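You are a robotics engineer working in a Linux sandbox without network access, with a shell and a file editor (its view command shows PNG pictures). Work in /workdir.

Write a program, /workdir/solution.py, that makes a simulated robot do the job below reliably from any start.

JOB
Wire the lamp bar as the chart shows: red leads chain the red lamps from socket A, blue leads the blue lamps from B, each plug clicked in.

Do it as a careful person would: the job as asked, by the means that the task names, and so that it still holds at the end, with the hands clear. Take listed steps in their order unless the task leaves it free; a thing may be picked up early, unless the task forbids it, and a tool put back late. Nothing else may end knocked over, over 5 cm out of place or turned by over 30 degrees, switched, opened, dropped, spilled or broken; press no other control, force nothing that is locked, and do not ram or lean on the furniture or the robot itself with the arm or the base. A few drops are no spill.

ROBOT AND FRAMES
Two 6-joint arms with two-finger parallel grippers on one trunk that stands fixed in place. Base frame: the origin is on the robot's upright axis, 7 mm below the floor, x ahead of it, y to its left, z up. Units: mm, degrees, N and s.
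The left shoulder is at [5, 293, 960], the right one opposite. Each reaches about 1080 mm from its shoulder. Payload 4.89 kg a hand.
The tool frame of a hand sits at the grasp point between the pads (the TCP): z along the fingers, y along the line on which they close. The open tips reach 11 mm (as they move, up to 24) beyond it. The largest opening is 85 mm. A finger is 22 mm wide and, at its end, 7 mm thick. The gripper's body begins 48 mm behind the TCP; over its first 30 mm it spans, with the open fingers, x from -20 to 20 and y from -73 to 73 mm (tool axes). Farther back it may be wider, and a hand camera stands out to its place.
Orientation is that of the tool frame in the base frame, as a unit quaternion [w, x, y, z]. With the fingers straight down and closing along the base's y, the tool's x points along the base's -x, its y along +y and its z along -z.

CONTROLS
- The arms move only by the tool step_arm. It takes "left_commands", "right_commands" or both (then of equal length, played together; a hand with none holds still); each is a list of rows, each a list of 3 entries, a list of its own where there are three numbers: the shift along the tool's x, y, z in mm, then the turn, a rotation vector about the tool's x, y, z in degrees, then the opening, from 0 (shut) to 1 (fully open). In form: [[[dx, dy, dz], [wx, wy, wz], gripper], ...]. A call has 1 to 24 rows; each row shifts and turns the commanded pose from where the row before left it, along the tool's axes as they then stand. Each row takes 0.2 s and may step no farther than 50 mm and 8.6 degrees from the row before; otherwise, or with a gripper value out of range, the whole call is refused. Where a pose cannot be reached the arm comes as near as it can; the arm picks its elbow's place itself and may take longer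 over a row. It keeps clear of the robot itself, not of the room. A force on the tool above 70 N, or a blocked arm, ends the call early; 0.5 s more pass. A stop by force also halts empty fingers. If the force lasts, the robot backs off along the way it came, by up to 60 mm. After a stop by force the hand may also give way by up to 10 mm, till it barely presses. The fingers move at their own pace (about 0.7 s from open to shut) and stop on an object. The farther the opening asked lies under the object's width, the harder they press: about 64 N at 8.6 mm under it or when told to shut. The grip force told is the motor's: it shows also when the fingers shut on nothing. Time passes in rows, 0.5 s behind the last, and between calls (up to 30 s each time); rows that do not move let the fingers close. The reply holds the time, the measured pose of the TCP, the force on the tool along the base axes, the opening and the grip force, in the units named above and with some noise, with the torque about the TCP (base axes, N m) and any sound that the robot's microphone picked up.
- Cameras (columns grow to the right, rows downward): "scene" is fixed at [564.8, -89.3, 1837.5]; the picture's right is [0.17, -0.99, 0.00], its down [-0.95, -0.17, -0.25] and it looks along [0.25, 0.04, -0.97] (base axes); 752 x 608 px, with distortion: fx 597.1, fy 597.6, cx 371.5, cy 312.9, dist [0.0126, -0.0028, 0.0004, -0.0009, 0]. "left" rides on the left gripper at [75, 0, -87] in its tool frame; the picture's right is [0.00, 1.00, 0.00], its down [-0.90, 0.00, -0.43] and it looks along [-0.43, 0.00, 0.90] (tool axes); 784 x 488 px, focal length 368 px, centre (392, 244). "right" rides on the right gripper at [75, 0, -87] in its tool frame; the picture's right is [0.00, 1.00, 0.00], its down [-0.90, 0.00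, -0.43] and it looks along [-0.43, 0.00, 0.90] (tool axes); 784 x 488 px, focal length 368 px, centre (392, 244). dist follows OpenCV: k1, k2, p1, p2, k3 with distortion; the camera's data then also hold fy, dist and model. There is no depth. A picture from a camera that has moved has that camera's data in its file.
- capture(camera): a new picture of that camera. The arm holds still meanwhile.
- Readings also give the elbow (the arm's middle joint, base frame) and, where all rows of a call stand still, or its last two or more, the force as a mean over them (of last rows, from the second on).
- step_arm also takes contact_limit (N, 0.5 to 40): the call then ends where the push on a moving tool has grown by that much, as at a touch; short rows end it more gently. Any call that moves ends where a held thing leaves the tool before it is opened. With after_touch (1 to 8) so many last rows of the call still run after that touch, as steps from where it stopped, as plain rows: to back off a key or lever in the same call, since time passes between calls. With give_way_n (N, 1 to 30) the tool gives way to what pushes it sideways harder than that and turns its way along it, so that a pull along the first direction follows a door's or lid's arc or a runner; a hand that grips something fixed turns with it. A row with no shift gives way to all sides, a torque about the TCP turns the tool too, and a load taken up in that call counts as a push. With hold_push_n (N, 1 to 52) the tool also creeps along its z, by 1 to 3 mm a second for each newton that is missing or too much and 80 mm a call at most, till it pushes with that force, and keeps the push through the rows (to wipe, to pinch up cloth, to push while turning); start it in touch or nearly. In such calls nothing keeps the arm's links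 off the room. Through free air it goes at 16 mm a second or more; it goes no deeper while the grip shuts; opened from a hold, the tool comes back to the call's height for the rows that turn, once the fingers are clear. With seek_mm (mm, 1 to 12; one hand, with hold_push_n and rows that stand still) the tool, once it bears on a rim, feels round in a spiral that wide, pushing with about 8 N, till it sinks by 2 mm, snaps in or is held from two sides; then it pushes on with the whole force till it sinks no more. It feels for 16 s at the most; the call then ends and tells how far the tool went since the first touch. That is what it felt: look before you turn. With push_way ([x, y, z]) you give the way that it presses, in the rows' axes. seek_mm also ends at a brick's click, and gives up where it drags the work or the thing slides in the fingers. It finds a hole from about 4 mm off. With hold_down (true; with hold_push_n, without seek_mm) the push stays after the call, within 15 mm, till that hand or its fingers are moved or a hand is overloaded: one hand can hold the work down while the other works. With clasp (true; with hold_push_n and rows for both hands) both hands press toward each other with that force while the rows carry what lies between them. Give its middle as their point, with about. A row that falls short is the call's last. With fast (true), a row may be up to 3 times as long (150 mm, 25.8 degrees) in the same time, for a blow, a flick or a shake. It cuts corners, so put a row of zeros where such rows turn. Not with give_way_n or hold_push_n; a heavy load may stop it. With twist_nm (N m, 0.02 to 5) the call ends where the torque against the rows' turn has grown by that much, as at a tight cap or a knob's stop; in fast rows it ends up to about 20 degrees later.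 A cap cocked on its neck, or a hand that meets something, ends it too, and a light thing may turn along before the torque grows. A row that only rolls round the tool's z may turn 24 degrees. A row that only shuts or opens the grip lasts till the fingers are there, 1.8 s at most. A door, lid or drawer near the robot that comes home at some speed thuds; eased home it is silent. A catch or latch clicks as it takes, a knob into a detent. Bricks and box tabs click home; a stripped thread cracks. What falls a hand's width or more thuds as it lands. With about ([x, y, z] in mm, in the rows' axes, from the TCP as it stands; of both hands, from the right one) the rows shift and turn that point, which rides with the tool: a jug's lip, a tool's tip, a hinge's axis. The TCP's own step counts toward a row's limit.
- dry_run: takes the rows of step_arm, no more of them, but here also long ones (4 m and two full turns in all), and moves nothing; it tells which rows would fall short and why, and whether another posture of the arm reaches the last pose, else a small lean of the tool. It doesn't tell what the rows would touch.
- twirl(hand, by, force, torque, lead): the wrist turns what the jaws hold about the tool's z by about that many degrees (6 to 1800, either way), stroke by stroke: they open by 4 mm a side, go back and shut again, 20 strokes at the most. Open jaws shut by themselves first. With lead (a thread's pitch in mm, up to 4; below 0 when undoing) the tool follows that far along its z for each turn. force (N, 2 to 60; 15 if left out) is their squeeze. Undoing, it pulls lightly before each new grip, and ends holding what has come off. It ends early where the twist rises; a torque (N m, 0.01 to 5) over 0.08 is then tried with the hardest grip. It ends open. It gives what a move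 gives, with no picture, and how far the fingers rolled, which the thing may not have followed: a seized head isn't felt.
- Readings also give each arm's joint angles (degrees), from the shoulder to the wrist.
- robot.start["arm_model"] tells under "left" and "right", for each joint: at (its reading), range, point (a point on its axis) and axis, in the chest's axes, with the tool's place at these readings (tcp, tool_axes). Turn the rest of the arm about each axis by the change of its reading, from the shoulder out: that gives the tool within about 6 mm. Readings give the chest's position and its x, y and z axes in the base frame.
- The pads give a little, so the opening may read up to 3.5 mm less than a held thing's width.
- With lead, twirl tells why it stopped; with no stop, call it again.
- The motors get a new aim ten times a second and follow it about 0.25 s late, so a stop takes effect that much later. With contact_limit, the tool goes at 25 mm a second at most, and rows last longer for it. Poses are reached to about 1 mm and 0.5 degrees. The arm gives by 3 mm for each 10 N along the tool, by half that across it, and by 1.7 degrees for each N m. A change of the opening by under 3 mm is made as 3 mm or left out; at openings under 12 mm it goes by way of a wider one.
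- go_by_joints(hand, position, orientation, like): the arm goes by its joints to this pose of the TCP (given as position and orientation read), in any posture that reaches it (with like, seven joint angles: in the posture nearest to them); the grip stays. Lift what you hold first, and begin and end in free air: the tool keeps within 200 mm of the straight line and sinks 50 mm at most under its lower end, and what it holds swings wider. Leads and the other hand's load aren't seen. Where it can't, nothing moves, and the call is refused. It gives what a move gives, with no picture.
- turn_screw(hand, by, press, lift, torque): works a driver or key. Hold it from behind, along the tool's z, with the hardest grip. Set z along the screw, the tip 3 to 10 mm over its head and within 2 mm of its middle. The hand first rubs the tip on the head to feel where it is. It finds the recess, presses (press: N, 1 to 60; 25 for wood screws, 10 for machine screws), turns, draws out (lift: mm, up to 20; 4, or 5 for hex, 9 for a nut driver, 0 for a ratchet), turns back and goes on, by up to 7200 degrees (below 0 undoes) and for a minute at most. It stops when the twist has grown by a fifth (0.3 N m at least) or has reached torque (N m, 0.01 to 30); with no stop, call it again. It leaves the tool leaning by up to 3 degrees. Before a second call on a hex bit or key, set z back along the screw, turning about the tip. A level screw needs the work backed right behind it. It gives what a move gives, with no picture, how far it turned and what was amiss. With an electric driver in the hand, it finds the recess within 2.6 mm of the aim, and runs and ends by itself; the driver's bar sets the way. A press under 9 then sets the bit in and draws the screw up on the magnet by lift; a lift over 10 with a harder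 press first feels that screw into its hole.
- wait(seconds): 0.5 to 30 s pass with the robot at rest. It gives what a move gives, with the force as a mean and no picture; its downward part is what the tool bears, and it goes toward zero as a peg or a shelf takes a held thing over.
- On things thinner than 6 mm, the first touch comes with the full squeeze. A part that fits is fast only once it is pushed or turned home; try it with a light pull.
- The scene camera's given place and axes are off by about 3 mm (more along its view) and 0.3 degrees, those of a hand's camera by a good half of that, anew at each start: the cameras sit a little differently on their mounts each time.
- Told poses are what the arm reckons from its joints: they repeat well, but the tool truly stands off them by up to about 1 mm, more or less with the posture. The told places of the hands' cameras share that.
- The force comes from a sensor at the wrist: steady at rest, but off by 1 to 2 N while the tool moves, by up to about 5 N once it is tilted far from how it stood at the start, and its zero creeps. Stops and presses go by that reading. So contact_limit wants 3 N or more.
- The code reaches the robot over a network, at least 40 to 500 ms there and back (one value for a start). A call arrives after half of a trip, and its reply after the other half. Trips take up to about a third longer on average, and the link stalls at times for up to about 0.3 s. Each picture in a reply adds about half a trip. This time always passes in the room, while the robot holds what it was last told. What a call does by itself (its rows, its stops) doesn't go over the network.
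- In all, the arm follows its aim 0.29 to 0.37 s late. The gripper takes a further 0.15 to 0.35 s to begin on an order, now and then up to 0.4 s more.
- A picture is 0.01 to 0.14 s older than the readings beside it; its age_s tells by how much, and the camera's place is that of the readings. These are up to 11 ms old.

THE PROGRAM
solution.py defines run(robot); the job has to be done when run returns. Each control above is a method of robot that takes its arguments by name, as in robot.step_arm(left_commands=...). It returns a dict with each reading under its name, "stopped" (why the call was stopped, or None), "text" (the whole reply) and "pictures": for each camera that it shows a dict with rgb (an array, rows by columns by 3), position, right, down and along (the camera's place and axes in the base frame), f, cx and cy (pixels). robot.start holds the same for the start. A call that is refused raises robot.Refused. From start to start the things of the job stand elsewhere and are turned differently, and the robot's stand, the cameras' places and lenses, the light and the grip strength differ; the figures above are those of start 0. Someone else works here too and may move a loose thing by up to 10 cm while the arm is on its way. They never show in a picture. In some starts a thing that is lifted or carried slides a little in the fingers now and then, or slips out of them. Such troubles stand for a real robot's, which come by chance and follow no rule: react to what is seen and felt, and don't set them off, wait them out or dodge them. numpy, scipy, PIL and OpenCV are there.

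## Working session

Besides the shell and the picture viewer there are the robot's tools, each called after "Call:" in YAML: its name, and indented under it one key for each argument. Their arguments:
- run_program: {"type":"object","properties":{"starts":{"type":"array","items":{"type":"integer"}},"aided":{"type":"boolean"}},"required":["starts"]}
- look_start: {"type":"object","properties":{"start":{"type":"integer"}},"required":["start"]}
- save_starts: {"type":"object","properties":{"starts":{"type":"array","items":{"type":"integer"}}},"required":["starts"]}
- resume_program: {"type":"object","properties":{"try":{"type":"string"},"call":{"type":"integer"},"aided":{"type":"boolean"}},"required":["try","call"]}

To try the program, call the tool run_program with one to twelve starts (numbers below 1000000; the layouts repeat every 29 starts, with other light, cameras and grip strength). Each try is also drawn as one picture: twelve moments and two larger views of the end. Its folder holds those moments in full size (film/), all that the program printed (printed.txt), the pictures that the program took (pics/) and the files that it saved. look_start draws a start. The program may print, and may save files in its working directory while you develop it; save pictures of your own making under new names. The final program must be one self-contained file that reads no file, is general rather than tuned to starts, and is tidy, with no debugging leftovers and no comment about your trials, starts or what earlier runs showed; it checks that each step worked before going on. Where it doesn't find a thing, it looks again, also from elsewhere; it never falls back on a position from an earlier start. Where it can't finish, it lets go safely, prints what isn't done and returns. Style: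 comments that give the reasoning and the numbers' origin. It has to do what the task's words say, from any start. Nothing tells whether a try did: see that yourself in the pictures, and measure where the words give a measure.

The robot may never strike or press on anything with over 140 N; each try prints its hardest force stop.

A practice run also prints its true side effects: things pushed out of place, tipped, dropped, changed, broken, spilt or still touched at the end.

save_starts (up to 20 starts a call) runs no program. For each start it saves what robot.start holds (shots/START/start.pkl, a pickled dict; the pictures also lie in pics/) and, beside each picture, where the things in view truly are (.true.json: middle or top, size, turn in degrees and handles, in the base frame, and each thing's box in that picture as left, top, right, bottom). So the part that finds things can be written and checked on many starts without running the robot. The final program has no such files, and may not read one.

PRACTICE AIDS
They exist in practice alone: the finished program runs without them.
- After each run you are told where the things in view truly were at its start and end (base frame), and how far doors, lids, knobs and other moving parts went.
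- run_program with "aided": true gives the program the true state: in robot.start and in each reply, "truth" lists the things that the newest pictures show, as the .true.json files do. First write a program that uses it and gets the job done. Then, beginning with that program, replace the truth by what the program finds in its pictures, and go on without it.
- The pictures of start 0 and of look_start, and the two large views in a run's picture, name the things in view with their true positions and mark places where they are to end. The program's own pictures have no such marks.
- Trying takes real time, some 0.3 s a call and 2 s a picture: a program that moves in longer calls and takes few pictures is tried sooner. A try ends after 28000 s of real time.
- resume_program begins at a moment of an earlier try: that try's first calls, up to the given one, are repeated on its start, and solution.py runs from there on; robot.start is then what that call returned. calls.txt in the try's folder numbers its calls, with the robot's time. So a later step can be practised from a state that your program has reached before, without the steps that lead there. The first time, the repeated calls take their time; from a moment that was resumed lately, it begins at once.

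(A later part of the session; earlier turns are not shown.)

```bash
cd /workdir && cat src/40_bar.py
```

```text
# ------------------------------------------------------------------ finding the bar

def round_blobs(view):
    """Round red or blue patches as rows of u, v, radius and colour number."""
    found = []
    for number, colour in enumerate(COLOURS):
        mask = cv2.morphologyEx(view.masks[colour].astype(np.uint8), cv2.MORPH_OPEN, np.ones((3, 3)))
        for outline in cv2.findContours(mask, cv2.RETR_EXTERNAL, cv2.CHAIN_APPROX_NONE)[0]:
            centre, radius = cv2.minEnclosingCircle(outline)
            if radius > 6 and cv2.contourArea(outline) > 0.55 * np.pi * radius ** 2:
                found.append([*centre, radius, number])
    return np.array(found).reshape(-1, 4)


def match_bulbs(bar, views, blobs):
    """The (view, bulb number, pixel) sightings that agree with this pose of the bar."""
    sightings = []
    for view, seen in zip(views, blobs):
        places, scales = view.project(bar.place(BULBS))
        for number, (uv, scale) in enumerate(zip(places, scales)):
            fits = ((seen[:, 3] == number % 2)
                    & (np.linalg.norm(seen[:, :2] - uv, axis=1) * scale < 20.0)
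                    & (abs(seen[:, 2] * scale / BULB_RADIUS - 1.1) < 0.3))
            sightings += [(view, number, blob[:2]) for blob in seen[fits][:1]]
    return sightings


def bar_from_bulbs(views):
    """Rough pose of the bar, or None. Any two bulbs of one picture fix a level row.

    The discs on the chart are too large for their spacing and disagree between views.
    """
    blobs = [round_blobs(view) for view in views]
    best, guess = [], None
    for view, seen in zip(views, blobs):
        for one, other in itertools.permutations(seen, 2):
            a, b = view.at_height([one[:2], other[:2]], view.camera.p[2] - 1.0) - view.camera.p
            if a[1] <= b[1]:
                continue  # the sockets face the robot, so the numbers rise to the right
            for i, j in itertools.combinations(range(6), 2):
                if (i % 2, j % 2) != (one[3], other[3]):
                    continue
                bulb = view.camera.p + a * (LAMP_Y[i] - LAMP_Y[j]) / np.linalg.norm(a - b)
                yaw = heading(a - b) - 90.0
                values = np.append(bulb - attitude(yaw) @ BULBS[i], yaw)
                sightings = match_bulbs(level_pose(values), views, blobs)
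                if len(sightings) > len(best):
                    best, guess = sightings, values
    # With fewer than five of the bulbs the row could be miscounted by two.
    if len({number for _, number, _ in best}) < 5 or len(best) < 8:
        return None

    def misses(values):
        bar = level_pose(values)
        return np.concatenate([view.project(bar.place(BULBS[n]))[0] - uv for view, n, uv in best])

    return level_pose(least_squares(misses, guess, loss="soft_l1").x)


def find_holes(view, bar):
    """Pixel places of the socket holes in a close picture, by socket name.

    The boxes' faces are redrawn head-on, where every hole is the same dark disc in a
    lighter ring. One shift for the whole row keeps the lettering from being taken.
    """
    step, reach = 0.5, 20.0
    ticks = np.arange(-reach, reach + step, step)
    across, up = np.meshgrid(ticks, ticks)
    sheet = np.stack([0 * up, across, up], axis=-1)
    radius = np.hypot(across, up)
    middle = np.ix_(abs(ticks) < 7, abs(ticks) < 7)
    disc = (radius < HOLE_RADIUS - 1.2)[middle].astype(np.uint8)
    ring = (abs(radius - HOLE_RADIUS - 2.5) < 0.5)[middle].astype(np.uint8)
    patches, scores = {}, {}
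    for name, socket in SOCKETS.items():
        points = bar.place(socket + sheet)
        uv, scale = view.project(points)
        if scale.mean() < 0.9:  # farther off, a hole is under 7 pixels wide
            patch = sample(view.bright, uv)
            around = cv2.erode(patch * view.sees(points), ring)
            patches[name] = patch
            scores[name] = np.clip((around - cv2.dilate(patch, disc)) / (around + 15), 0, 1)
    if not scores:
        return {}
    total = sum(cv2.dilate(score, disc) for score in scores.values()) * (radius < reach - 5)
    shift = sheet.reshape(-1, 3)[total.argmax()]
    holes = {}
    for name, score in scores.items():
        score = score * (np.linalg.norm(sheet - shift, axis=-1) < 5.0)
        if score.max() > 0.2:
            near = np.linalg.norm(sheet - sheet.reshape(-1, 3)[score.argmax()], axis=-1) < 5.0
            shades = patches[name][near]
            dark, light = np.percentile(shades, [10, 70])
            weights = np.clip((0.3 * dark + 0.7 * light - shades) / (0.4 * (light - dark)), 0, 1)
            centre = np.average(sheet[near], axis=0, weights=weights)
            holes[name] = view.project(bar.place(SOCKETS[name] + centre))[0]
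    return holes


def find_pad_edges(views, tool, opening):
    """Where the open pads' outlines show, as (point, outward pixel direction, pixel).

    They stand still in one hand's pictures, so the mean picture blurs only the ground.
    The tool pose belongs to the last view.
    """
    view = views[-1]
    mean = np.mean([v.bright for v in views], axis=0)
    tip = finger_boxes(opening)[0, 1, 2]
    offsets = np.arange(-20, 20, 0.25)
    edges = []
    for y in (-opening / 2, opening / 2):
        pad = view.project(tool.place([0, y, tip - 15]))[0]
        for ends in ([[-11, y, tip - 30], [-11, y, tip - 6]], [[-6, y, tip], [6, y, tip]]):
            line = tool.place(np.linspace(*ends, 21))
            uv = view.project(line)[0]
            out = unit((uv[-1] - uv[0])[::-1] * [1, -1])
            out *= np.sign(out @ (uv[10] - pad))
            profile = sample(mean, uv[:, None] + offsets[:, None] * out).mean(axis=0)
            rise = ndimage.gaussian_filter1d(profile, 3, order=1)
            # The pad's own faces also make steps; its outline is the outermost strong one.
            steps = (rise == ndimage.maximum_filter1d(rise, 17)) & (rise >= 0.6 * rise.max())
            if steps.any():
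                edges.append((line[10], out, uv[10] + offsets[steps][-1] * out))
    return edges


def fit_bar(rough, holes, edges):
    """The bar's pose, each camera's seat on its mount, and the holes' median miss (pixels).

    The near pad edges fix a camera's shift and the far holes its turn.
    """
    def unpack(values):
        seats = values[4:].reshape(2, 6)
        return level_pose(values), {h: Pose(s[:3], turn(s[3:])) for h, s in zip(HANDS, seats)}

    def misses(values):
        bar, mount = unpack(values)
        at_holes = [view.project(bar.place(SOCKETS[name]), view.told @ mount[hand])[0] - uv
                    for hand, view, name, uv in holes]
        at_edges = [out @ (view.project(point, view.told @ mount[hand])[0] - uv)
                    for hand, view, point, out, uv in edges]
        # The mounts are said to be off by about 1.7 mm and 0.17 degrees; that much
        # is weighed like the half pixel to which a hole is found.
        seats = 0.5 * values[4:] / np.tile(np.repeat([1.7, 0.17], 3), 2)
        return np.concatenate([soften(np.ravel(at_holes), 1.5), soften(np.array(at_edges), 1.5), seats])

    fit = least_squares(misses, np.concatenate([rough.p, [heading(rough.R[:, 0])], np.zeros(12)]))
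    return *unpack(fit.x), np.median(abs(fit.fun[:2 * len(holes)]))


def colour_cast(views, bar):
    """How a camera shows grey, judged by the pale green bench in front of the bar."""
    ground = bar.place(list(itertools.product(range(-180, -30, 10), range(-600, 0, 10), [0])))
    shades = []
    for view in views:
        u, v = view.project(ground[view.sees(ground)])[0].astype(int).T
        shades.append(view.rgb[v, u] + 1.0)
    shades = np.vstack(shades)
    return np.median(shades / shades[:, 1:2], axis=0) / BENCH_COLOUR


def find_rough_bar(rig):
    views = [View(picture) for picture in rig.robot.start["pictures"].values()]
    # Further looks draw the hands back and apart, which frees the scene camera's
    # sight too, and sweep their cameras over the room ahead.
    for yaw in (0, 40, -40):
        bar = bar_from_bulbs(views)
        if bar:
            return bar
        rig.travel({hand: [Pose(np.array([430.0, y, 1180.0]), hand_axes(yaw, 20))]
                    for hand, y in zip(HANDS, (220.0, -260.0))}, rest=1)
        views += [rig.capture(camera) for camera in ("scene", *HANDS)]
    bar = bar_from_bulbs(views)
    if not bar:
        raise Trouble("the lamp bar was not found")
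    return bar


def locate_bar(rig):
    """Set the rig's work frame on the bar and calibrate both hand cameras against it."""
    bar = find_rough_bar(rig)
    views = {hand: [] for hand in HANDS}
    # The first look is from high up, which is safe while the bar is only roughly known.
    for eyes in ([(-150, 0, 290), (-200, 110, 190), (-170, 0, 150), (-200, -110, 190)],
                 [(-220, -50, 220), (-190, 50, 160)]):
        rig.frame = bar
        for eye in eyes:
            rig.travel({hand: [rig.viewpoint(hand, eye + y * Y, SOCKETS["A"] + y * Y)]
                        for hand, y in zip(HANDS, (-100.0, -470.0))}, rest=1)
            for hand in HANDS:
                views[hand].append(rig.capture(hand))
        edges = [(hand, views[hand][-1], *edge) for hand in HANDS
                 for edge in find_pad_edges(views[hand], rig.measured(hand), rig.width(hand))]
        miss = np.inf
        for _ in range(2):  # the second pass finds the holes that the rough pose missed
            holes = []
            for hand in HANDS:
                for view in views[hand]:
                    view.camera = view.told @ rig.mount[hand]
                    holes += [(hand, view, *hole) for hole in find_holes(view, bar).items()]
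            if len(holes) >= 8:
                bar, rig.mount, miss = fit_bar(bar, holes, edges)
        if miss < 0.8 and all(sum(hole[0] == hand for hole in holes) >= 10 for hand in HANDS):
            rig.frame = bar
            rig.cast = {hand: colour_cast(views[hand], bar) for hand in HANDS}
            return
    raise Trouble("the sockets were not found")
```

```bash
cd /workdir && cat src/50_leads.py
```

```text
# ------------------------------------------------------------------ finding the leads

CLEAR_FIT = 1.3  # the flaw of a plug in plain sight is about 0.6, that of a box's corner over 1.5


@dataclass(eq=False)
class Plug:
    """A plug as seen: its pose (x toward the pin) and its cord, from the boot on."""
    colour: str
    pose: Pose
    flaw: float = 0.0
    cord: np.ndarray = None
    mate: "Plug" = field(default=None, repr=False)
    socket: str = None  # the one it sits in
    goal: str = None  # the one it belongs in
    seen: bool = True  # else only its cord tells where it is
    traced: bool = False  # its cord was followed all the way to its mate
    alt = 999  #DBG


def body_edges():
    """Points on the axes of the body's twelve rounded edges, and the two faces at each."""
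    core = BODY_HALF - EDGE_RADIUS
    points, faces = [], []
    for along, a, b, spots in ((X, Y, Z, (-0.9, -0.3, 0.3, 0.9)), (Y, Z, X, (-0.8, 0, 0.8)),
                               (Z, X, Y, (-0.8, 0.8))):
        for i, j, t in itertools.product((-1, 1), (-1, 1), spots):
            points.append((i * a + j * b + t * along) * core)
            faces.append([i * a, j * b])
    return np.array(points), np.array(faces)


EDGE_POINTS, EDGE_FACES = body_edges()


def outline_misses(view, colour, guess):
    """A function that tells by how many mm a plug near the guess misses its outline."""
    sight = unit(guess.local(view.camera.p) - EDGE_POINTS)
    facing = np.einsum("nij,nj->ni", EDGE_FACES, sight)
    on_outline = facing[:, 0] * facing[:, 1] < 0
    # Sight lines that pass through the boot or the pin show no colour.
    free = np.ones(len(sight), bool)
    for along, radius in ((-16, 4.5), (-20, 3.7), (-24, 3), (17, PIN_RADIUS), (22, PIN_RADIUS)):
        to_part = along * X - EDGE_POINTS
        free &= ((np.linalg.norm(np.cross(to_part, sight), axis=1) > radius + EDGE_RADIUS)
                 | (np.sum(to_part * sight, axis=1) < 0))
    # The cord's colour begins at the boot's end, a good lever for the heading. A ball
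    # of the cord's radius just fits it that far back, which depends on the slant.
    slant = np.arccos(-unit(guess.local(view.camera.p) - BOOT_END * X)[0])
    start = BOOT_END - CORD_RADIUS * np.tan(min(slant, 2.2) / 2)
    points = np.vstack([EDGE_POINTS[free], (start + 1.5) * X, (start - 2) * X])
    depth = np.append(np.full(free.sum(), EDGE_RADIUS), [CORD_RADIUS - 1.5, CORD_RADIUS])
    on_outline = np.append(on_outline[free], [True, False])

    def misses(pose):
        surely, possibly = view.inside(colour, pose.place(points))
        # Too deep inside may only mean that a like-coloured thing lies behind.
        return (soften(np.minimum(possibly - depth, 0), 1.0)
                + 0.9 * np.tanh(np.maximum(surely - depth, 0) / 0.9) * on_outline)

    return misses


def fit_plug(views, colour, guess, slack):
    """Refine a plug's pose; also returns the mean miss in mm.

    slack is how far it may be from the guess: three shifts and three turns, in its axes.
    That much is weighed like the 0.3 mm to which an outline is found.
    """
    def moved(values):
        return guess @ Pose(values[:3], turn(values[3:]))

    def misses(values):
        pose = moved(values)
        return np.concatenate([outline(pose) for outline in outlines] + [0.3 * values / slack])

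    # Gauss-Newton with slopes over half a mm or two degrees, well above the pixel grain.
    probes = np.diag([0.5, 0.5, 0.5, 2.0, 2.0, 2.0])
    values = np.zeros(6)
    for _ in range(8):
        outlines = [outline_misses(view, colour, moved(values)) for view in views]
        now = misses(values)
        slopes = np.column_stack([(misses(values + d / 2) - misses(values - d / 2)) / d.sum()
                                  for d in probes])
        step = np.linalg.lstsq(slopes, -now, rcond=None)[0]
        step = min((step * share for share in (0, 0.5, 1, 2)),
                   key=lambda trial: np.sum(misses(values + trial) ** 2))
        values += step
        if np.all(abs(step) < 0.2 * np.diag(probes)):
            break
    return moved(values), np.mean(abs(misses(values)[:-6]))


def colour_gap(views, colour, points, radius):
    """How badly balls of that radius and colour disagree with the views (0: not at all)."""
    total, weight = 0.0, 0.0
    for view in views:
        surely, possibly = view.inside(colour, points)
        total = (total + np.clip(radius - possibly, 0, 4) ** 2
                 + 0.15 * np.clip(radius - surely, 0, 4) * view.sees(points))
        weight = weight + np.clip(surely + 1, 0, 1)
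    # A place counts as coloured only where at least two views show it so.
    return total / np.maximum(weight, 2) + 1.5 * np.maximum(2 - weight, 0)


def thick_spots(views, colour):
    """Places in space where that colour is too thick to be a cord."""
    heights = np.arange(-150.0, 75.0, 2.0)[:, None, None]
    spots = []
    for view in views:
        depth = view.distance(colour)
        peaks = (depth > 2.5) & (depth == cv2.dilate(depth, np.ones((7, 7))))
        uv = np.argwhere(peaks)[:, ::-1]
        uv = uv[view.inside(colour, view.at_height(uv, 7.0))[0] > 4.2]
        lines = view.at_height(uv, heights)
        gaps = colour_gap(views, colour, lines, 6.5) + 0.002 * abs(lines[..., 2] - 7)
        best = gaps.argmin(axis=0), np.arange(len(uv))
        spots += [(gap, p) for gap, p in zip(gaps[best], lines[best]) if gap < 4 and p[0] < 0]
    kept = []
    for _, p in sorted(spots, key=lambda spot: spot[0]):
        if all(np.linalg.norm(p - other) > 10 for other in kept):
            kept.append(p)
    return kept


def tail_flaw(views, colour, centres, axes):
    """How unlike a plug's rear end it looks there: a dark boot, then a cord."""
    boots = centres - 21 * axes
    shades = [np.where(view.sees(boots), sample(view.bright, view.project(boots)[0])
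                       / view.plastic_brightness(colour), 1.0) for view in views]
    # The body hides the boot from some sides, so the two darkest views decide.
    shade = np.sort(shades, axis=0)[:2].mean(axis=0)
    cord = colour_gap(views, colour, centres - 30 * axes, 1.0)
    return 8 * np.clip(shade - 0.45, 0, 0.5) + 0.3 * np.minimum(cord, 10)


def settled(pose):
    """The pose without its roll, which the jaws undo; exactly flat if it is nearly so."""
    yaw, pitch = heading(pose.R[:, 0]), slope(pose.R[:, 0])
    if abs(pitch) < 4 and abs(pose.p[2] - BODY_HALF[2]) < 2:
        return Pose(np.append(pose.p[:2], BODY_HALF[2]), attitude(yaw))
    return Pose(pose.p, attitude(yaw, pitch))


def socket_of(pose):
    """The socket that the pin of a plug so placed is in, if any."""
    tip = pose.place(PIN_END * X)
    for name, socket in SOCKETS.items():
        if tip[0] > 1.5 and np.linalg.norm((tip - socket)[1:]) < 6:
            return name
    return None


def closest_views(views, place):
    return sorted((view for view in views if view.sees(place)),
                  key=lambda view: np.linalg.norm(view.camera.p - place))[:5]


def fitted_plug(views, colour, guess):
    pose, miss = fit_plug(views, colour, guess, (6, 6, 6, 6, 8, 15))
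    flaw = 3 * miss + 0.5 * tail_flaw(views, colour, pose.p, pose.R[:, 0])
    return Plug(colour, settled(pose), flaw, socket=socket_of(pose))


def plug_near(views, colour, spot):
    """The plug that best explains a thick spot: a coarse search all round it, then a fit."""
    angles = itertools.product(range(0, 360, 12), (0, -25, 25, -50, 50, -75))
    attitudes = np.array([attitude(*pair) for pair in angles])
    axes = attitudes[:, :, 0]
    offsets = list(itertools.product(range(-9, 10, 3), (-2.5, 0, 2.5), [0]))
    centres = spot + np.einsum("aij,oj->oai", attitudes, offsets)
    flaws = (tail_flaw(views, colour, centres, axes) + 0.5 * abs(axes[:, 2])
             + sum(0.3 * colour_gap(views, colour, centres + s * axes, 6.0) for s in (-8, 9)))
    offset, way = np.unravel_index(flaws.argmin(), flaws.shape)
    if flaws[offset, way] > 6:
        return None
    return fitted_plug(views, colour, Pose(centres[offset, way], attitudes[way]))


def find_plugs(views, colour):
    """The plugs of one colour, best first, and all its thick spots."""
    spots = thick_spots(views, colour)
    candidates = []
    for spot in spots:
        seeing = closest_views(views, spot)
        if len(seeing) < 2 or any(plug.flaw < 1 and np.all(abs(plug.pose.local(spot)) < BODY_HALF)
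                                  for plug in candidates):
            continue
        plug = plug_near(seeing, colour, spot)
        # Even a fit with the ends mixed up finds the body's middle, a better place to start from.
        again = plug_near(seeing, colour, plug.pose.p) if plug and plug.flaw > 1 else None
        candidates += filter(None, (plug, again))
    plugs = []
    spine = np.linspace(-9, 9, 7)[:, None] * X
    for plug in sorted(candidates, key=lambda plug: plug.flaw):
        # Before the bar a poor fit may be a plug under cords; beyond its ends it is another thing.
        may_be_covered = (BAR_ENDS[0] - 30 < plug.pose.p[1] < BAR_ENDS[1] + 30
                          and sum(other.flaw < CLEAR_FIT for other in plugs) < 6)
        apart = all(nearest(plug.pose.place(spine), other.pose.place(spine)) > 9 for other in plugs)
        if apart and plug.flaw < (3.5 if may_be_covered else CLEAR_FIT):
            plugs.append(plug)
    return plugs[:8], spots


def trace_cord(views, plug, others):
    """Follow a cord from its boot by a beam search through space.

    Returns {plug reached: (cost, path)} and the best path as far as it is well seen.
    """
    step, beam = CORD_STEP, 160
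    # Bends per step, sideways and up: 28 degrees in 6 mm is a radius of 12 mm, 48 a kink.
    bends = np.radians(list(itertools.product((0, -6, 6, -15, 15, -28, 28), (0, -10, 10)))
                       + [(0, -24), (0, 24), (0, -48), (0, 48), (-48, 0), (48, 0)])
    paths = plug.pose.place(BOOT_END * X)[None, None]
    ways, costs = -plug.pose.R[None, :, 0], np.zeros(1)
    reached, seen = {}, paths[0]
    for count in range(1, int(1.2 * CORD_LENGTH / step)):
        side = unit(np.cross(Z, ways) + 1e-6 * Y)
        ways = unit(ways[:, None] + np.tan(bends[:, :1]) * side[:, None]
                    + np.tan(bends[:, 1:]) * np.cross(ways, side)[:, None])
        ends = paths[:, None, -1] + step * ways
        gaps = np.minimum(colour_gap(views, plug.colour, ends, 0.75 * CORD_RADIUS), 10)
        totals = (costs[:, None] + gaps + 4 * np.sum(bends ** 2, axis=1)).ravel()
        ends, ways = ends.reshape(-1, 3), ways.reshape(-1, 3)
        # One path for each small cell of place and heading, so that at a crossing both
        # branches stay in the beam and the cord's length decides between them.
        order = np.argsort(totals)
        cells = np.round(np.hstack([ends / [2.0, 2.0, 3.0], ways * 5]))[order] @ 61.0 ** np.arange(6)
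        keep = order[np.sort(np.unique(cells, return_index=True)[1])][:beam]
        paths = np.concatenate([paths[keep // len(bends)], ends[keep, None]], axis=1)
        if totals[keep[0]] < min(costs[0] + 2.5, 5 + 1.5 * count) and count * step < CORD_LENGTH:
            seen = paths[0]
        ways, costs = ways[keep], totals[keep]
        for other in others:
            boot = other.pose.place(BOOT_END * X)
            rest = np.linalg.norm(boot - paths[:, -1], axis=1)
            aside = np.linalg.norm(other.pose.local(paths[:, -1])[:, 1:] * [1, 0.5], axis=1)
            total = (costs + 0.3 * aside ** 2 + 10 * (1 - ways @ other.pose.R[:, 0])
                     + ((count * step + rest - CORD_LENGTH) / 7) ** 2 + 1e3 * (rest > 11))
            if total.min() < reached.get(other, [150])[0]:
                reached[other] = total.min(), np.vstack([paths[total.argmin()], boot])
    return reached, seen


def best_pairing(plugs, links):
    """The cheapest (cost, pairs) over the links; a plug left single costs more than any link."""
    if len(plugs) < 2:
        return 80.0 * len(plugs), []
    first, rest = plugs[0], plugs[1:]
    cost, pairs = best_pairing(rest, links)
    options = [(cost + 80.0, pairs)]
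    for other in rest:
        if (first, other) in links:
            cost, pairs = best_pairing([plug for plug in rest if plug is not other], links)
            options.append((cost + links[first, other][0], pairs + [(first, other)]))
    return min(options, key=lambda option: option[0])


def complete_leads(singles, lacking):
    """Make the lacking leads from plugs whose cords run out of sight; returns all their plugs."""
    if lacking == 0:
        return []
    if lacking == 1 and len(singles) == 2:  # these two can only belong together
        a, b = singles
        half = int(CORD_LENGTH / CORD_STEP / 2)
        a.cord = np.vstack([a.cord[:half], b.cord[:half][::-1]])
        a.mate, b.mate, b.cord = b, a, a.cord[::-1]
    elif len(singles) <= lacking:
        # A cord seen for most of its length ends at a covered plug; one that runs downhill
        # or out of sight from a socket may have its plug hanging over the bench's edge.
        for plug in list(singles):
            unseen = CORD_LENGTH - CORD_STEP * (len(plug.cord) - 1)
            if unseen < 0.3 * CORD_LENGTH or plug.socket or plug.cord[-1, 2] < -5:
                axes = attitude(heading(plug.cord[-1] - plug.cord[-5]))
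                place = plug.cord[-1] + (unseen - BOOT_END) * axes[:, 0]
                plug.mate = Plug(plug.colour, Pose(np.append(place[:2], BODY_HALF[2]), axes),
                                 cord=plug.cord[::-1], mate=plug, seen=False)
                singles.append(plug.mate)
    return singles


def link_plugs(views, plugs):
    """Trace from each plug; returns {(plug, other): (cost, cord)} for those that may be joined.

    A pin that touches another boot looks like a boot itself, so a plug whose cord leads
    nowhere is tried the other way round, and exchanged in the list if that works well.
    """
    links = {}
    for n, plug in enumerate(plugs):
        others = plugs[:n] + plugs[n + 1:]
        reached, plug.cord = trace_cord(views, plug, others)
        seeing = closest_views(views, plug.pose.p)
        if seeing and not reached and not any(plug in pair for pair in links):
            turned = fitted_plug(seeing, plug.colour, plug.pose @ level_pose([0, 0, 0, 180]))
            found, turned.cord = trace_cord(views, turned, others)
            if turned.flaw < 2 and any(cost < 40 for cost, _ in found.values()):
                plugs[n], plug, reached = turned, turned, found
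        for other, (cost, path) in reached.items():
            cost += 50 * sum(max(end.flaw - CLEAR_FIT, 0) for end in (plug, other))
            # Two poor fits make a lead only with a well seen cord between them.
            believable = min(plug.flaw, other.flaw) < CLEAR_FIT or reached[other][0] < 25
            if believable and cost < links.get((plug, other), [np.inf])[0]:
                links[plug, other], links[other, plug] = (cost, path), (cost, path[::-1])
    return links


def find_leads(views, colour):
    """The plugs of one colour with their cords and mates, and other things of that colour."""
    plugs, spots = find_plugs(views, colour)
    links = link_plugs(views, plugs)
    # There are three leads of a colour; whatever else looked like one is another thing.
    pairs = sorted(best_pairing(plugs, links)[1], key=lambda pair: links[pair][0])[:len(CHART[colour])]
    for a, b in pairs:
        a.mate, a.cord, b.mate, b.cord = b, links[a, b][1], a, links[b, a][1]
        a.traced = b.traced = True
        a.link = b.link = links[a, b][0]  #DBG
    for a in plugs: a.alt = min([c[0] for (p, q), c in links.items() if p is a and q is not a.mate] + [999])  #DBG
    singles = [plug for plug in plugs if not plug.mate and plug.flaw < CLEAR_FIT and len(plug.cord) > 5]
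    plugs = [plug for plug in plugs if plug.mate] + complete_leads(singles, len(CHART[colour]) - len(pairs))
    return plugs, [p for p in spots if all(np.linalg.norm(p - plug.pose.p) > 25 for plug in plugs)]


# Camera places for a survey, as x, y from the middle of a hand's half of the bench, z,
# and the x that it looks at. The first round covers the bench; the others add sight
# lines from low in front (past the bench's edge), from steep above and from wide.
SURVEY_MIDDLE = {"left": -50.0, "right": -520.0}
SURVEY_ROUNDS = [[(-150, -120, 340, -45), (-330, -40, 330, -90), (-230, 40, 360, -160),
                  (-150, 120, 340, -45)],
                 [(-400, 90, 270, -190), (-120, 0, 290, -30), (-400, -110, 270, -190)],
                 [(-260, -170, 400, -150), (-260, 190, 400, -150)]]


@dataclass
class Scene:
    plugs: list
    strays: list

    @property
    def leads(self):
        return [(a, b) for a, b in itertools.combinations(self.plugs, 2) if a.mate is b]

    @property
    def complete(self):
        return sum(plug.traced for plug in self.plugs) == len(SOCKETS)


def read_scene(views):
    red, blue = (find_leads(views, colour) for colour in COLOURS)
    return Scene(red[0] + blue[0], red[1] + blue[1])


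def survey(rig):
    """Look over the bench, from more places if need be, till all six leads are traced."""
    rig.opening = dict.fromkeys(HANDS, OPEN)
    views, scenes = [], []
    for stations in SURVEY_ROUNDS:
        for x, y, z, ahead in stations:
            rig.travel({hand: [rig.viewpoint(hand, (x, y + middle, z), (ahead, y + middle, 0))]
                        for hand, middle in SURVEY_MIDDLE.items()}, rest=1)
            views += [rig.look(hand) for hand in HANDS]
        scenes.append(read_scene(views))
        # A plug that is half covered fits poorly; more sight lines settle how it lies.
        if scenes[-1].complete and all(plug.flaw < 1.5 for plug in scenes[-1].plugs):
            break
    return max(scenes[::-1], key=lambda scene: sum(plug.seen + plug.traced for plug in scene.plugs))
```

```bash
cd /workdir && cat src/60_plan.py
```

```text
# ------------------------------------------------------------------ room for the hand

MAX_STRETCH = 0.975  # leaves the elbow bent by 25 degrees
STANDOFF = 4.0  # between pin and box before the push: more than all errors together
HOVER = 55.0  # fingertips above a grip for the last look: clears seated plugs and cords
SLIDE_LIFT = 7.0  # fingertips pass over cords that lie on the bench
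ELBOW_ROOM = 36.0  # round a plug's middle: an opened finger and 10 mm to spare
U_WIDTH = 70.0  # the cord's spring pushes a loose plug at least this far from a seated mate
MAX_YAW = 125.0  # turned farther, the hand has its camera over the lamps
# The bench reaches well beyond the bar's ends and over 220 mm in front of it.
LAY_LOW, LAY_HIGH = np.array([-175.0, -680.0]), np.array([-45.0, 10.0])


def balls(points, radius):
    points = np.reshape(points, (-1, 3))
    return np.column_stack([points, np.broadcast_to(radius, len(points))])


def bar_balls():
    """The bar's near side as balls: base board, faces, tops, lamp holders and bulbs."""
    section = ([(-6, z) for z in (2, 7, 12)] + [(0, z) for z in range(17, 65, 5)]
               + [(x, 62) for x in range(8, 90, 10)])
    shell = [(x, y, z) for y in np.arange(BAR_ENDS[0], BAR_ENDS[1] + 1, 5) for x, z in section]
    return np.vstack([balls(shell, 0.0)] + [balls(BULBS - drop * Z, BULB_RADIUS + 2)
                                            for drop in (-3, 20, 45)])


def plug_balls(pose):
    ends = pose.place(np.outer([-22, -18, 18, 22], X))
    return np.vstack([balls(pose.place(EDGE_POINTS), EDGE_RADIUS), balls(ends, [3, 4, PIN_RADIUS, PIN_RADIUS])])


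def cord_balls(cord):
    return balls(np.vstack([cord, (cord[1:] + cord[:-1]) / 2]), CORD_RADIUS)


BAR_BALLS = bar_balls()


def box_gap(boxes, tool, things):
    """The least distance between boxes that ride on the tool and a set of balls."""
    local = tool.local(things[:, :3])
    near = np.all((local > boxes[:, 0].min(axis=0) - 35) & (local < boxes[:, 1].max(axis=0) + 35), axis=1)
    beyond = np.maximum(boxes[:, 0] - local[near, None], local[near, None] - boxes[:, 1])
    gaps = np.linalg.norm(np.maximum(beyond, 0), axis=2) + np.minimum(beyond.max(axis=2), 0)
    return np.min(gaps - things[near, 3:], initial=10.0)


class Surroundings:
    """What lies about one plug. Its own body and its first cord points are left out."""

    def __init__(self, scene, plug, own_cord=slice(0, 4), own_body=False):
        bodies = {other: plug_balls(other.pose) for other in scene.plugs
                  if other is not plug or own_body}
        others = [other for other in scene.plugs if other not in (plug, plug.mate)]
        strays = balls(scene.strays, 14.0)
        cords = [cord_balls(other.cord) for other in others]
        own = [cord_balls(plug.cord[:own_cord.start]), cord_balls(plug.cord[own_cord.stop:])]
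        self.things = np.vstack([strays, *bodies.values()])
        self.solids = np.vstack([self.things, BAR_BALLS])
        self.cords = np.vstack(cords + own)
        self.foreign = np.vstack([strays, *cords, *map(bodies.get, others)])

    def spare(self, tool, opening, mind_cords=True):
        """Room (mm) that the hand has beyond its safety margins; below zero it can't go there.

        Cords only matter under and between the pads: the rest of the hand bends them aside.
        """
        fingers = finger_boxes(opening)
        jaws = np.array([[[-11, -opening / 2, -48], [11, opening / 2, fingers[0, 1, 2]]]])
        camera_height = tool.place([[97, 0, -81], [97, 0, -125]])[:, 2].min()
        room = min(box_gap(np.vstack([fingers, jaws]), tool, self.solids) - 1.2,
                   box_gap(HAND_BOXES, tool, self.solids) - 4.0, camera_height - 10.0)
        if mind_cords and room > 0:
            room = min(room, box_gap(np.vstack([fingers[:4], jaws]), tool, self.cords) - 0.7)
        return room

    def open_ground(self, places):
        """Distance, seen from above, from each place to the nearest other lead or thing."""
        return flat_distance(places, self.foreign)


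def hands_for(rig, poses):
    """The hands that reach all these poses, the less stretched one first."""
    # Neither works at the other's end of the bench, where that could not make way.
    sides = {"left": min(pose.p[1] for pose in poses) > -500,
             "right": max(pose.p[1] for pose in poses) < -110}
    stretch = {hand: max(rig.stretch(hand, pose) for pose in poses) for hand in HANDS if sides[hand]}
    return sorted((hand for hand in stretch if stretch[hand] < MAX_STRETCH), key=stretch.get)


@dataclass
class Grip:
    """A way to take hold: the tool's pose in the held part's frame, and the opening before."""
    hand: str
    tool: Pose
    opening: float


def astride(lean, along, aside, depth, yaw=0.0):
    """The tool astride a part's x axis, the pads' lowest corners depth below that axis."""
    axes = hand_axes(yaw, lean)
    tilt = np.radians(lean)
    reach = 24.0 - (depth - 11.0 * abs(np.sin(tilt))) / np.cos(tilt)
    return Pose(np.array([along, aside, 0.0]) - reach * axes[:, 2], axes)


def hovering(tool, height=HOVER):
    """The tool drawn back from a grip, along its fingers."""
    return tool.shifted(-height * tool.R[:, 2])


def before_socket(name):
    return Pose(SOCKETS[name] - (PIN_END + STANDOFF) * X, np.eye(3))


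def plug_grip(rig, plug, around):
    """The best grip from which the plug can go into its socket, or None.

    Leaning back 10 degrees keeps the hand's block off the bulbs; more adds reach, and
    keeps the hand near upright over a plug that stands on its nose. The tips go to
    1.2 mm above the bench, so that the pads cover the body's sides.
    """
    pitch = slope(plug.pose.R[:, 0])
    if not plug.seen or plug.pose.p[2] < 3:
        return None
    options = []
    for lean, middle in ((10, -2), (17, -2), (24, -2), (33, 0), (42, 3)):
        tool = astride(lean, middle, 0, 5.8)
        taken, pushed = plug.pose @ tool, before_socket(plug.goal).shifted(15 * X) @ tool
        hands = hands_for(rig, [hovering(taken, HOVER + 30), taken, pushed])
        if not hands or not -42 < pitch + lean < 60:
            continue
        for along, (opening, aside), depth in itertools.product(
                (0, 2, -3, -6), ((24, 0), (19, 0), (22, 2), (22, -2), (32, 0)), (5.8, 4.3)):
            cost = (0.25 * (lean - 10) + 0.3 * max(-pitch - lean - 10, 0) + 0.3 * abs(along)
                    + 0.2 * abs(opening - 24) + 0.5 * abs(aside) + 5.8 - depth)
            tool = astride(lean, middle + along, aside, depth)
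            options.append((cost, Grip(hands[0], tool, opening)))
    best, best_cost = None, np.inf
    for cost, grip in sorted(options, key=lambda option: option[0]):
        if cost >= best_cost:
            break
        room = around.spare(plug.pose @ grip.tool, grip.opening)
        if room > 0 and cost + max(3 - room, 0) < best_cost:
            best, best_cost = grip, cost + max(3 - room, 0)
    return best


def out_from_under(start, grip, around):
    """The plug drawn back till no cord is over its pin, which would scoop it up on rising."""
    for back in range(0, 41, 8):
        pose = start.shifted(-back * attitude(heading(start.R[:, 0]))[:, 0])
        x, y, z = pose.local(around.cords[:, :3]).T
        if around.spare(pose @ grip.tool, 2 * BODY_HALF[1], mind_cords=False) < 0:
            break
        if not np.any((x > 0) & (x < PIN_END + 5) & (abs(y) < 8) & (z > 0)):
            return pose
    return start


def carry_route(rig, start, goal, grip, around):
    """Plug poses that lead to the goal: as low as what lies between allows, or None.

    Low, because a plug that slips then falls only a little and its mate stays lying.
    """
    start = out_from_under(start.shifted(3 * Z), grip, around)
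    lying = np.vstack([around.things, around.foreign])
    for back, extra in itertools.product((0, 15, 35, 60), (0, 15)):
        corners = [start, start.shifted(-back * X), goal.shifted(-(back + 8) * X)]
        line = np.vstack([np.linspace(a.p, b.p, 25) for a, b in zip(corners, corners[1:])])
        passed = lying[flat_distance(lying, line) < 24]
        height = np.max(passed[:, 2] + passed[:, 3] + BODY_HALF[2] + 5, initial=SOCKET_Z) + extra
        route = [pose.shifted((height - pose.p[2]) * Z) for pose in corners] + [goal]
        poses = [pose for a, b in zip(route, route[1:]) for pose in a.steps_to(b, 10, 8)]
        if all(around.spare(pose @ grip.tool, 2 * BODY_HALF[1], mind_cords=False) > 0
               and pose.place(PIN_END * X)[0] < -3
               and rig.stretch(grip.hand, pose @ grip.tool) < MAX_STRETCH + 0.01 for pose in poses):
            return [start] + route
    return None


# ------------------------------------------------------------------ what goes where, and when

def winding(cord):
    """How far a cord turns anticlockwise along its way, seen from above."""
    return wrap(np.diff(heading(np.diff(cord, axis=0)))).sum()


def assign_goals(scene):
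    """Give each traced lead a line of the chart and each of its plugs a socket."""
    def cost(left, right, line):
        # From a U's left plug the cord turns anticlockwise; the other way it would kink.
        total = 150.0 * (winding(left.cord) < -60)
        for plug, name in zip((left, right), line):
            total += np.linalg.norm(plug.pose.p - SOCKETS[name]) ** 2 / 200
            total += 1e4 * (plug.socket not in (None, name))
        return total

    for colour, lines in CHART.items():
        leads = [lead for lead in scene.leads if lead[0].colour == colour][:len(lines)]
        plans = [[min((*lead, line), (*lead[::-1], line), key=lambda choice: cost(*choice))
                  for lead, line in zip(leads, order)] for order in itertools.permutations(lines)]
        for left, right, line in min(plans, key=lambda plan: sum(cost(*choice) for choice in plan)):
            left.goal, right.goal = line


def forecast(lead, seated):
    """Roughly where a lead will lie with these plugs seated: plug places and its whole line."""
    poses = [plug.pose for plug in lead]
    cord = lead[0].cord
    if any(flag and plug.socket != plug.goal for plug, flag in zip(lead, seated)):
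        for k, plug in enumerate(lead):
            home, other = SOCKETS[plug.goal], SOCKETS[plug.mate.goal]
            place = home - BODY_HALF[0] * X
            if not seated[k]:
                # The cord's spring spreads the U and drags the free plug on.
                side = np.sign(home[1] - other[1])
                spread = np.clip(side * (plug.pose.p[1] - other[1]), U_WIDTH, 170)
                ahead = min(plug.pose.p[0] - 0.3 * plug.mate.pose.p[0], -32)
                place = np.array([ahead, other[1] + side * spread, BODY_HALF[2]])
            poses[k] = Pose(place, np.eye(3))
        a, b = (pose.place(BOOT_END * X) for pose in poses)
        t = np.linspace(0, np.pi, 45)[:, None]
        arcs = [a + (b - a) * (1 - np.cos(t)) / 2 - bulge * np.sin(t) * X for bulge in range(40, 140, 5)]
        cord = min(arcs, key=lambda arc: abs(np.linalg.norm(np.diff(arc, axis=0), axis=1).sum() - CORD_LENGTH))
    bodies = [plug_balls(pose)[:, :3] for pose in poses]
    return [pose.p[:2] for pose in poses], np.vstack([cord] + bodies)[:, :2]


def lies_on(upper, lower, gap=4.0):
    """Whether one stretch of cord crosses over another, at most that gap above it."""
    x, y, z = (upper[:, None] - lower).T
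    return bool(np.any((np.hypot(x, y) < 4.5) & (z > 1) & (z < 2 * CORD_RADIUS + gap)))


def order_of_work(scene):
    """For each loose plug, about how many extra moves it would cost to seat it next.

    A seated lead arches over the bench and may come to lie on plugs that are still loose.
    All orders are weighed by how often a plug would be covered when its turn comes.
    """
    leads = [lead for lead in scene.leads if lead[0].goal]
    stages = list(itertools.product((False, True), repeat=2))
    shapes = [{stage: forecast(lead, stage) for stage in stages} for lead in leads]

    @functools.cache
    def hindrance(n, stage, end, m, other_stage):
        place, line = shapes[n][stage][0][end], shapes[m][other_stage][1]
        covered = np.clip((34 - nearest(place[None], line)) / 14, 0, 1)
        way = np.linspace(place, SOCKETS[leads[n][end].goal][:2], 20)
        # Carried out over a seated loop, a cord that runs under it would hook round it.
        return covered + 0.3 * (any(other_stage) and nearest(way, line) < 6)

    def step_cost(state, n, end):
        after = list(state)
        after[n] = (True, state[n][1]) if end == 0 else (state[n][0], True)
        return rest_cost(tuple(after)) + sum(hindrance(n, state[n], end, m, stage)
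                                             for m, stage in enumerate(state) if m != n)

    def open_ends(state):
        return [(n, end) for n, stage in enumerate(state) for end in (0, 1) if not stage[end]]

    @functools.cache
    def rest_cost(state):
        return min((step_cost(state, *move) for move in open_ends(state)), default=0.0)

    now = tuple(tuple(plug.socket == plug.goal for plug in lead) for lead in leads)
    costs = {}
    for n, end in open_ends(now):
        plug = leads[n][end]
        # Other things equal: finish a lead once begun, and spread a U rather than fold it,
        # so that the free plug is not pushed toward the bench's ends.
        outward = np.sign(SOCKET_Y[plug.goal] - SOCKET_Y[plug.mate.goal])
        folds = np.clip(1 - outward * (SOCKET_Y[plug.goal] - plug.mate.pose.p[1]) / 80, 0, 2)
        costs[plug] = step_cost(now, n, end) + (0.1 + 0.4 * folds) * (not any(now[n]))
        # What lies on top goes first, or it would be lifted and carried off too.
        half = len(plug.cord) // 2
        costs[plug] += lies_on(plug.cord[half + 4:], plug.cord[:half - 4])
        costs[plug] += sum(0.5 * lies_on(other.cord, plug.cord)
                           for m, (other, _) in enumerate(leads) if m != n and not all(now[m]))
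    return costs


# ------------------------------------------------------------------ drawing a plug clear

@dataclass
class Hold:
    """A place to take a lead by: a point of its cord, or with index 0 the plug itself."""
    hand: str
    tool: Pose
    opening: float
    thickness: float
    pivot: np.ndarray
    index: int


def holds_on_lead(rig, scene, plug):
    """The free places to take a lead near one plug: its body, nose or pin, or its cord."""
    parts = []
    if plug.seen and plug.pose.p[2] > 3:
        axis = plug.pose.R[:, 0]
        # At 28 mm the pads stay 2 mm ahead of the body and hold the pin alone.
        for along in (0, 9, 17, 28) if abs(slope(axis)) < 20 else (0,):
            radius = PIN_RADIUS if along == 28 else BODY_HALF[1]
            parts.append((0, plug.pose.p + along * axis, axis, 2 * radius))
    for index in (*range(2, 8), *range(9, 34, 3)):
        if index + 2 < len(plug.cord) and plug.cord[index, 2] > -1:
            way = plug.cord[index - 2] - plug.cord[index + 2]
            if abs(slope(way)) < 45:
                parts.append((index, plug.cord[index], way, 2 * CORD_RADIUS))
    for index, pivot, way, thickness in parts:
        around = Surroundings(scene, plug, slice(max(index - 4, 0), index + 5), own_body=index > 2)
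        opening, depth = thickness + 8, min(pivot[2] - 1.0, 8.0)
        for yaw in (0, 180):
            for lean in (0, 9):
                tool = Pose(pivot, attitude(heading(way))) @ astride(lean, 0, 0, depth, yaw)
                hands = hands_for(rig, [tool, hovering(tool)])
                if (hands and abs(heading(-tool.R[:, 0])) < MAX_YAW
                        and around.spare(tool, opening) > 0):
                    yield Hold(hands[0], tool, opening, thickness, pivot, index)
                    break


def off_ground(places):
    """By how many mm each place lies outside the part of the bench that is good for plugs."""
    return abs(places[:, :2] - np.clip(places[:, :2], LAY_LOW, LAY_HIGH)).sum(axis=1)


def place_cost(plug, around, places, yaws, mate_moves):
    """How badly a plug would lie at these places and yaws, in mm of room that it lacks."""
    # Lying across, a plug needs more distance from the boxes for the hand's width.
    near_side = places + np.outer(25 * abs(np.sin(np.radians(yaws))), X)
    cost = np.maximum(off_ground(places), off_ground(near_side))
    cost += 0.25 * np.maximum(abs(wrap(yaws)) - 50, 0)
    room = around.open_ground(places)
    if plug.mate:
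        mates = plug.mate.pose.p + mate_moves
        room = np.minimum(room, np.linalg.norm(places - mates, axis=1) - 10)
        # On the wrong side of its mate a plug would put a twist in the cord, and from
        # too near a seated one it springs back.
        side = np.sign(SOCKET_Y[plug.goal] - SOCKET_Y[plug.mate.goal])
        beside = side * (places - mates) @ plug.mate.pose.R[:, 1]
        cost += 0.25 * np.maximum((U_WIDTH + 15 if plug.mate.socket else 20) - beside, 0)
        cost += 0.02 * abs(places[:, 1] - SOCKET_Y[plug.goal])
        cost += 0.5 * off_ground(mates) * (not plug.mate.socket)
    return cost + np.maximum(ELBOW_ROOM - room, 0)


def cord_cost(plug, around, hold, pulls, spins):
    """How badly the rest of the cord would lie after each pull and spin of a hold.

    It has to stay slack. Bends under 30 mm in radius would spring open and fling the
    plug about, or stay as a kink; so would a curl well beyond a U's half turn.
    """
    def slack_and_lack(last):
        chord = plug.cord[last] - hold.pivot - pulls
        slack = CORD_STEP * (last - hold.index) - np.linalg.norm(chord, axis=1)
        ways = (heading(plug.cord[hold.index + 2] - hold.pivot) + spins,
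                heading(plug.cord[last] - plug.cord[last - 2]))
        bends = [np.radians(abs(wrap(way - heading(chord)))) for way in ways]
        needed = 30 * sum(bend - np.sin(bend) for bend in bends)
        return slack, np.maximum(needed - np.maximum(slack, 0), 0)

    slack, lack = slack_and_lack(len(plug.cord) - 1)
    # Where it runs under another cord it has to bend as if it ended there.
    for guide in range(hold.index + 2, len(plug.cord) // 2):
        if lies_on(around.foreign[:, :3], plug.cord[guide:guide + 1], gap=40):
            lack = np.maximum(lack, slack_and_lack(guide)[1])
            break
    curl = np.maximum(abs(winding(plug.cord) - spins) - 220, 0)
    return np.where(slack > 20, 0.15 * lack + 0.08 * curl, np.inf)


def shift_costs(scene, plug, around, hold, pulls, spins):
    """The cost of each pull and spin of a hold, and how high the hold must be lifted for it.

    The cord is stiff enough for the plug to move as one with the hand. A loose mate
    comes along too, nearly all the way once the hold is 40 mm down the cord.
    """
    near_part = np.vstack([plug.pose.p, hold.pivot, plug.cord[:hold.index + 2]])
    far_part = plug.cord[min(hold.index + 12, len(plug.cord) - 1):]
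    follows = 0.0
    if plug.mate and not plug.mate.socket:
        far_part = np.vstack([far_part, plug_balls(plug.mate.pose)[:, :3]])
        follows = min(0.15 + 0.11 * hold.index, 0.9)
    arm = plug.pose.p - hold.pivot
    arm = arm + unit(arm * [1, 1, 0]) * max(-plug.pose.p[2], 0)  # what hangs has to come up first
    places = hold.pivot + pulls + [attitude(spin) @ arm for spin in spins]
    cost = place_cost(plug, around, places, heading(plug.pose.R[:, 0]) + spins, follows * pulls)
    cost += cord_cost(plug, around, hold, pulls, spins)

    # The moving cord shoves other loose plugs ahead of it.
    swept = np.linspace(0.2 * pulls, pulls, 10)
    for other in scene.plugs:
        if other not in (plug, plug.mate) and not other.socket:
            cost += 5 * (flat_distance(other.pose.p - 0.7 * swept, plug.cord).min(axis=0) < 10)
    # Over its own lead the plug has to be lifted, the more the farther it droops from the
    # hold. That only parts the two if it is the upper one.
    hops = flat_distance(near_part[:, None, None] + swept, far_part).min(axis=(0, 1)) < 6
    cost += hops * (1 + 0.5 * hold.index + 10 * lies_on(far_part, plug.cord[:hold.index + 8]))
    lifts = np.where(hops, min(22 + 4 * hold.index, 50), SLIDE_LIFT)

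    # Other things equal: short moves, holds near the plug, and away from the bench's edges.
    cost += (0.04 * np.linalg.norm(pulls, axis=1) + 0.03 * abs(spins) * (1 + 0.2 * hold.index)
             + 0.4 * hold.index + 2 * (hold.thickness < 10)
             + 0.3 * np.maximum(off_ground(hold.pivot + pulls) - 30, 0))
    return cost, lifts


def plan_shift(rig, scene, plug, tries):
    """A move that brings a plug onto open ground, pointing at the bar.

    Returns the hold, the tool's pose at the end and the lift on the way, or None.
    With each try that did not free the plug the moves get longer and more varied.
    """
    bearings, lengths, spins = np.array(list(itertools.product(
        range(0, 360, 20), (20, 35, 55, 80, 110, 140), (0, -35, 35, -70, 70, -110, 110))), float).T
    pulls = lengths[:, None] * [attitude(bearing)[:, 0] for bearing in bearings]
    around = Surroundings(scene, plug, slice(0, len(plug.cord)))
    chance = np.random.default_rng(tries)
    options = []
    for hold in holds_on_lead(rig, scene, plug):
        cost, lifts = shift_costs(scene, plug, around, hold, pulls, spins)
        cost += min(tries, 4) * (chance.uniform(0, 2, len(cost)) + chance.uniform(0, 3)
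                                 + 2 * (lengths < 50))
        possible = np.isfinite(cost) & (abs(heading(-hold.tool.R[:, 0]) + spins) < MAX_YAW)
        options += [(cost[k], hold, k, lifts[k]) for k in np.flatnonzero(possible)]
    for _, hold, k, lift in sorted(options, key=lambda option: option[0])[:1500]:
        end = Pose(hold.pivot + pulls[k], attitude(spins[k])) @ hold.tool.shifted(-hold.pivot)
        poses = [end.shifted(SLIDE_LIFT * Z)]
        poses += [pose.shifted(lift * Z) for pose in hold.tool.steps_to(end, 10, 10)]
        if (hold.hand in hands_for(rig, [end, hovering(end)])
                and all(around.spare(pose, hold.thickness) > 0 for pose in poses)):
            print_dbg("shift", round(_, 1), "idx", hold.index, "at", plug.pose.local(hold.pivot)[0].round(), [int(bearings[k]), int(lengths[k]), int(spins[k])], "lift", lift)  #DBG
            return hold, end, lift
    return None
```

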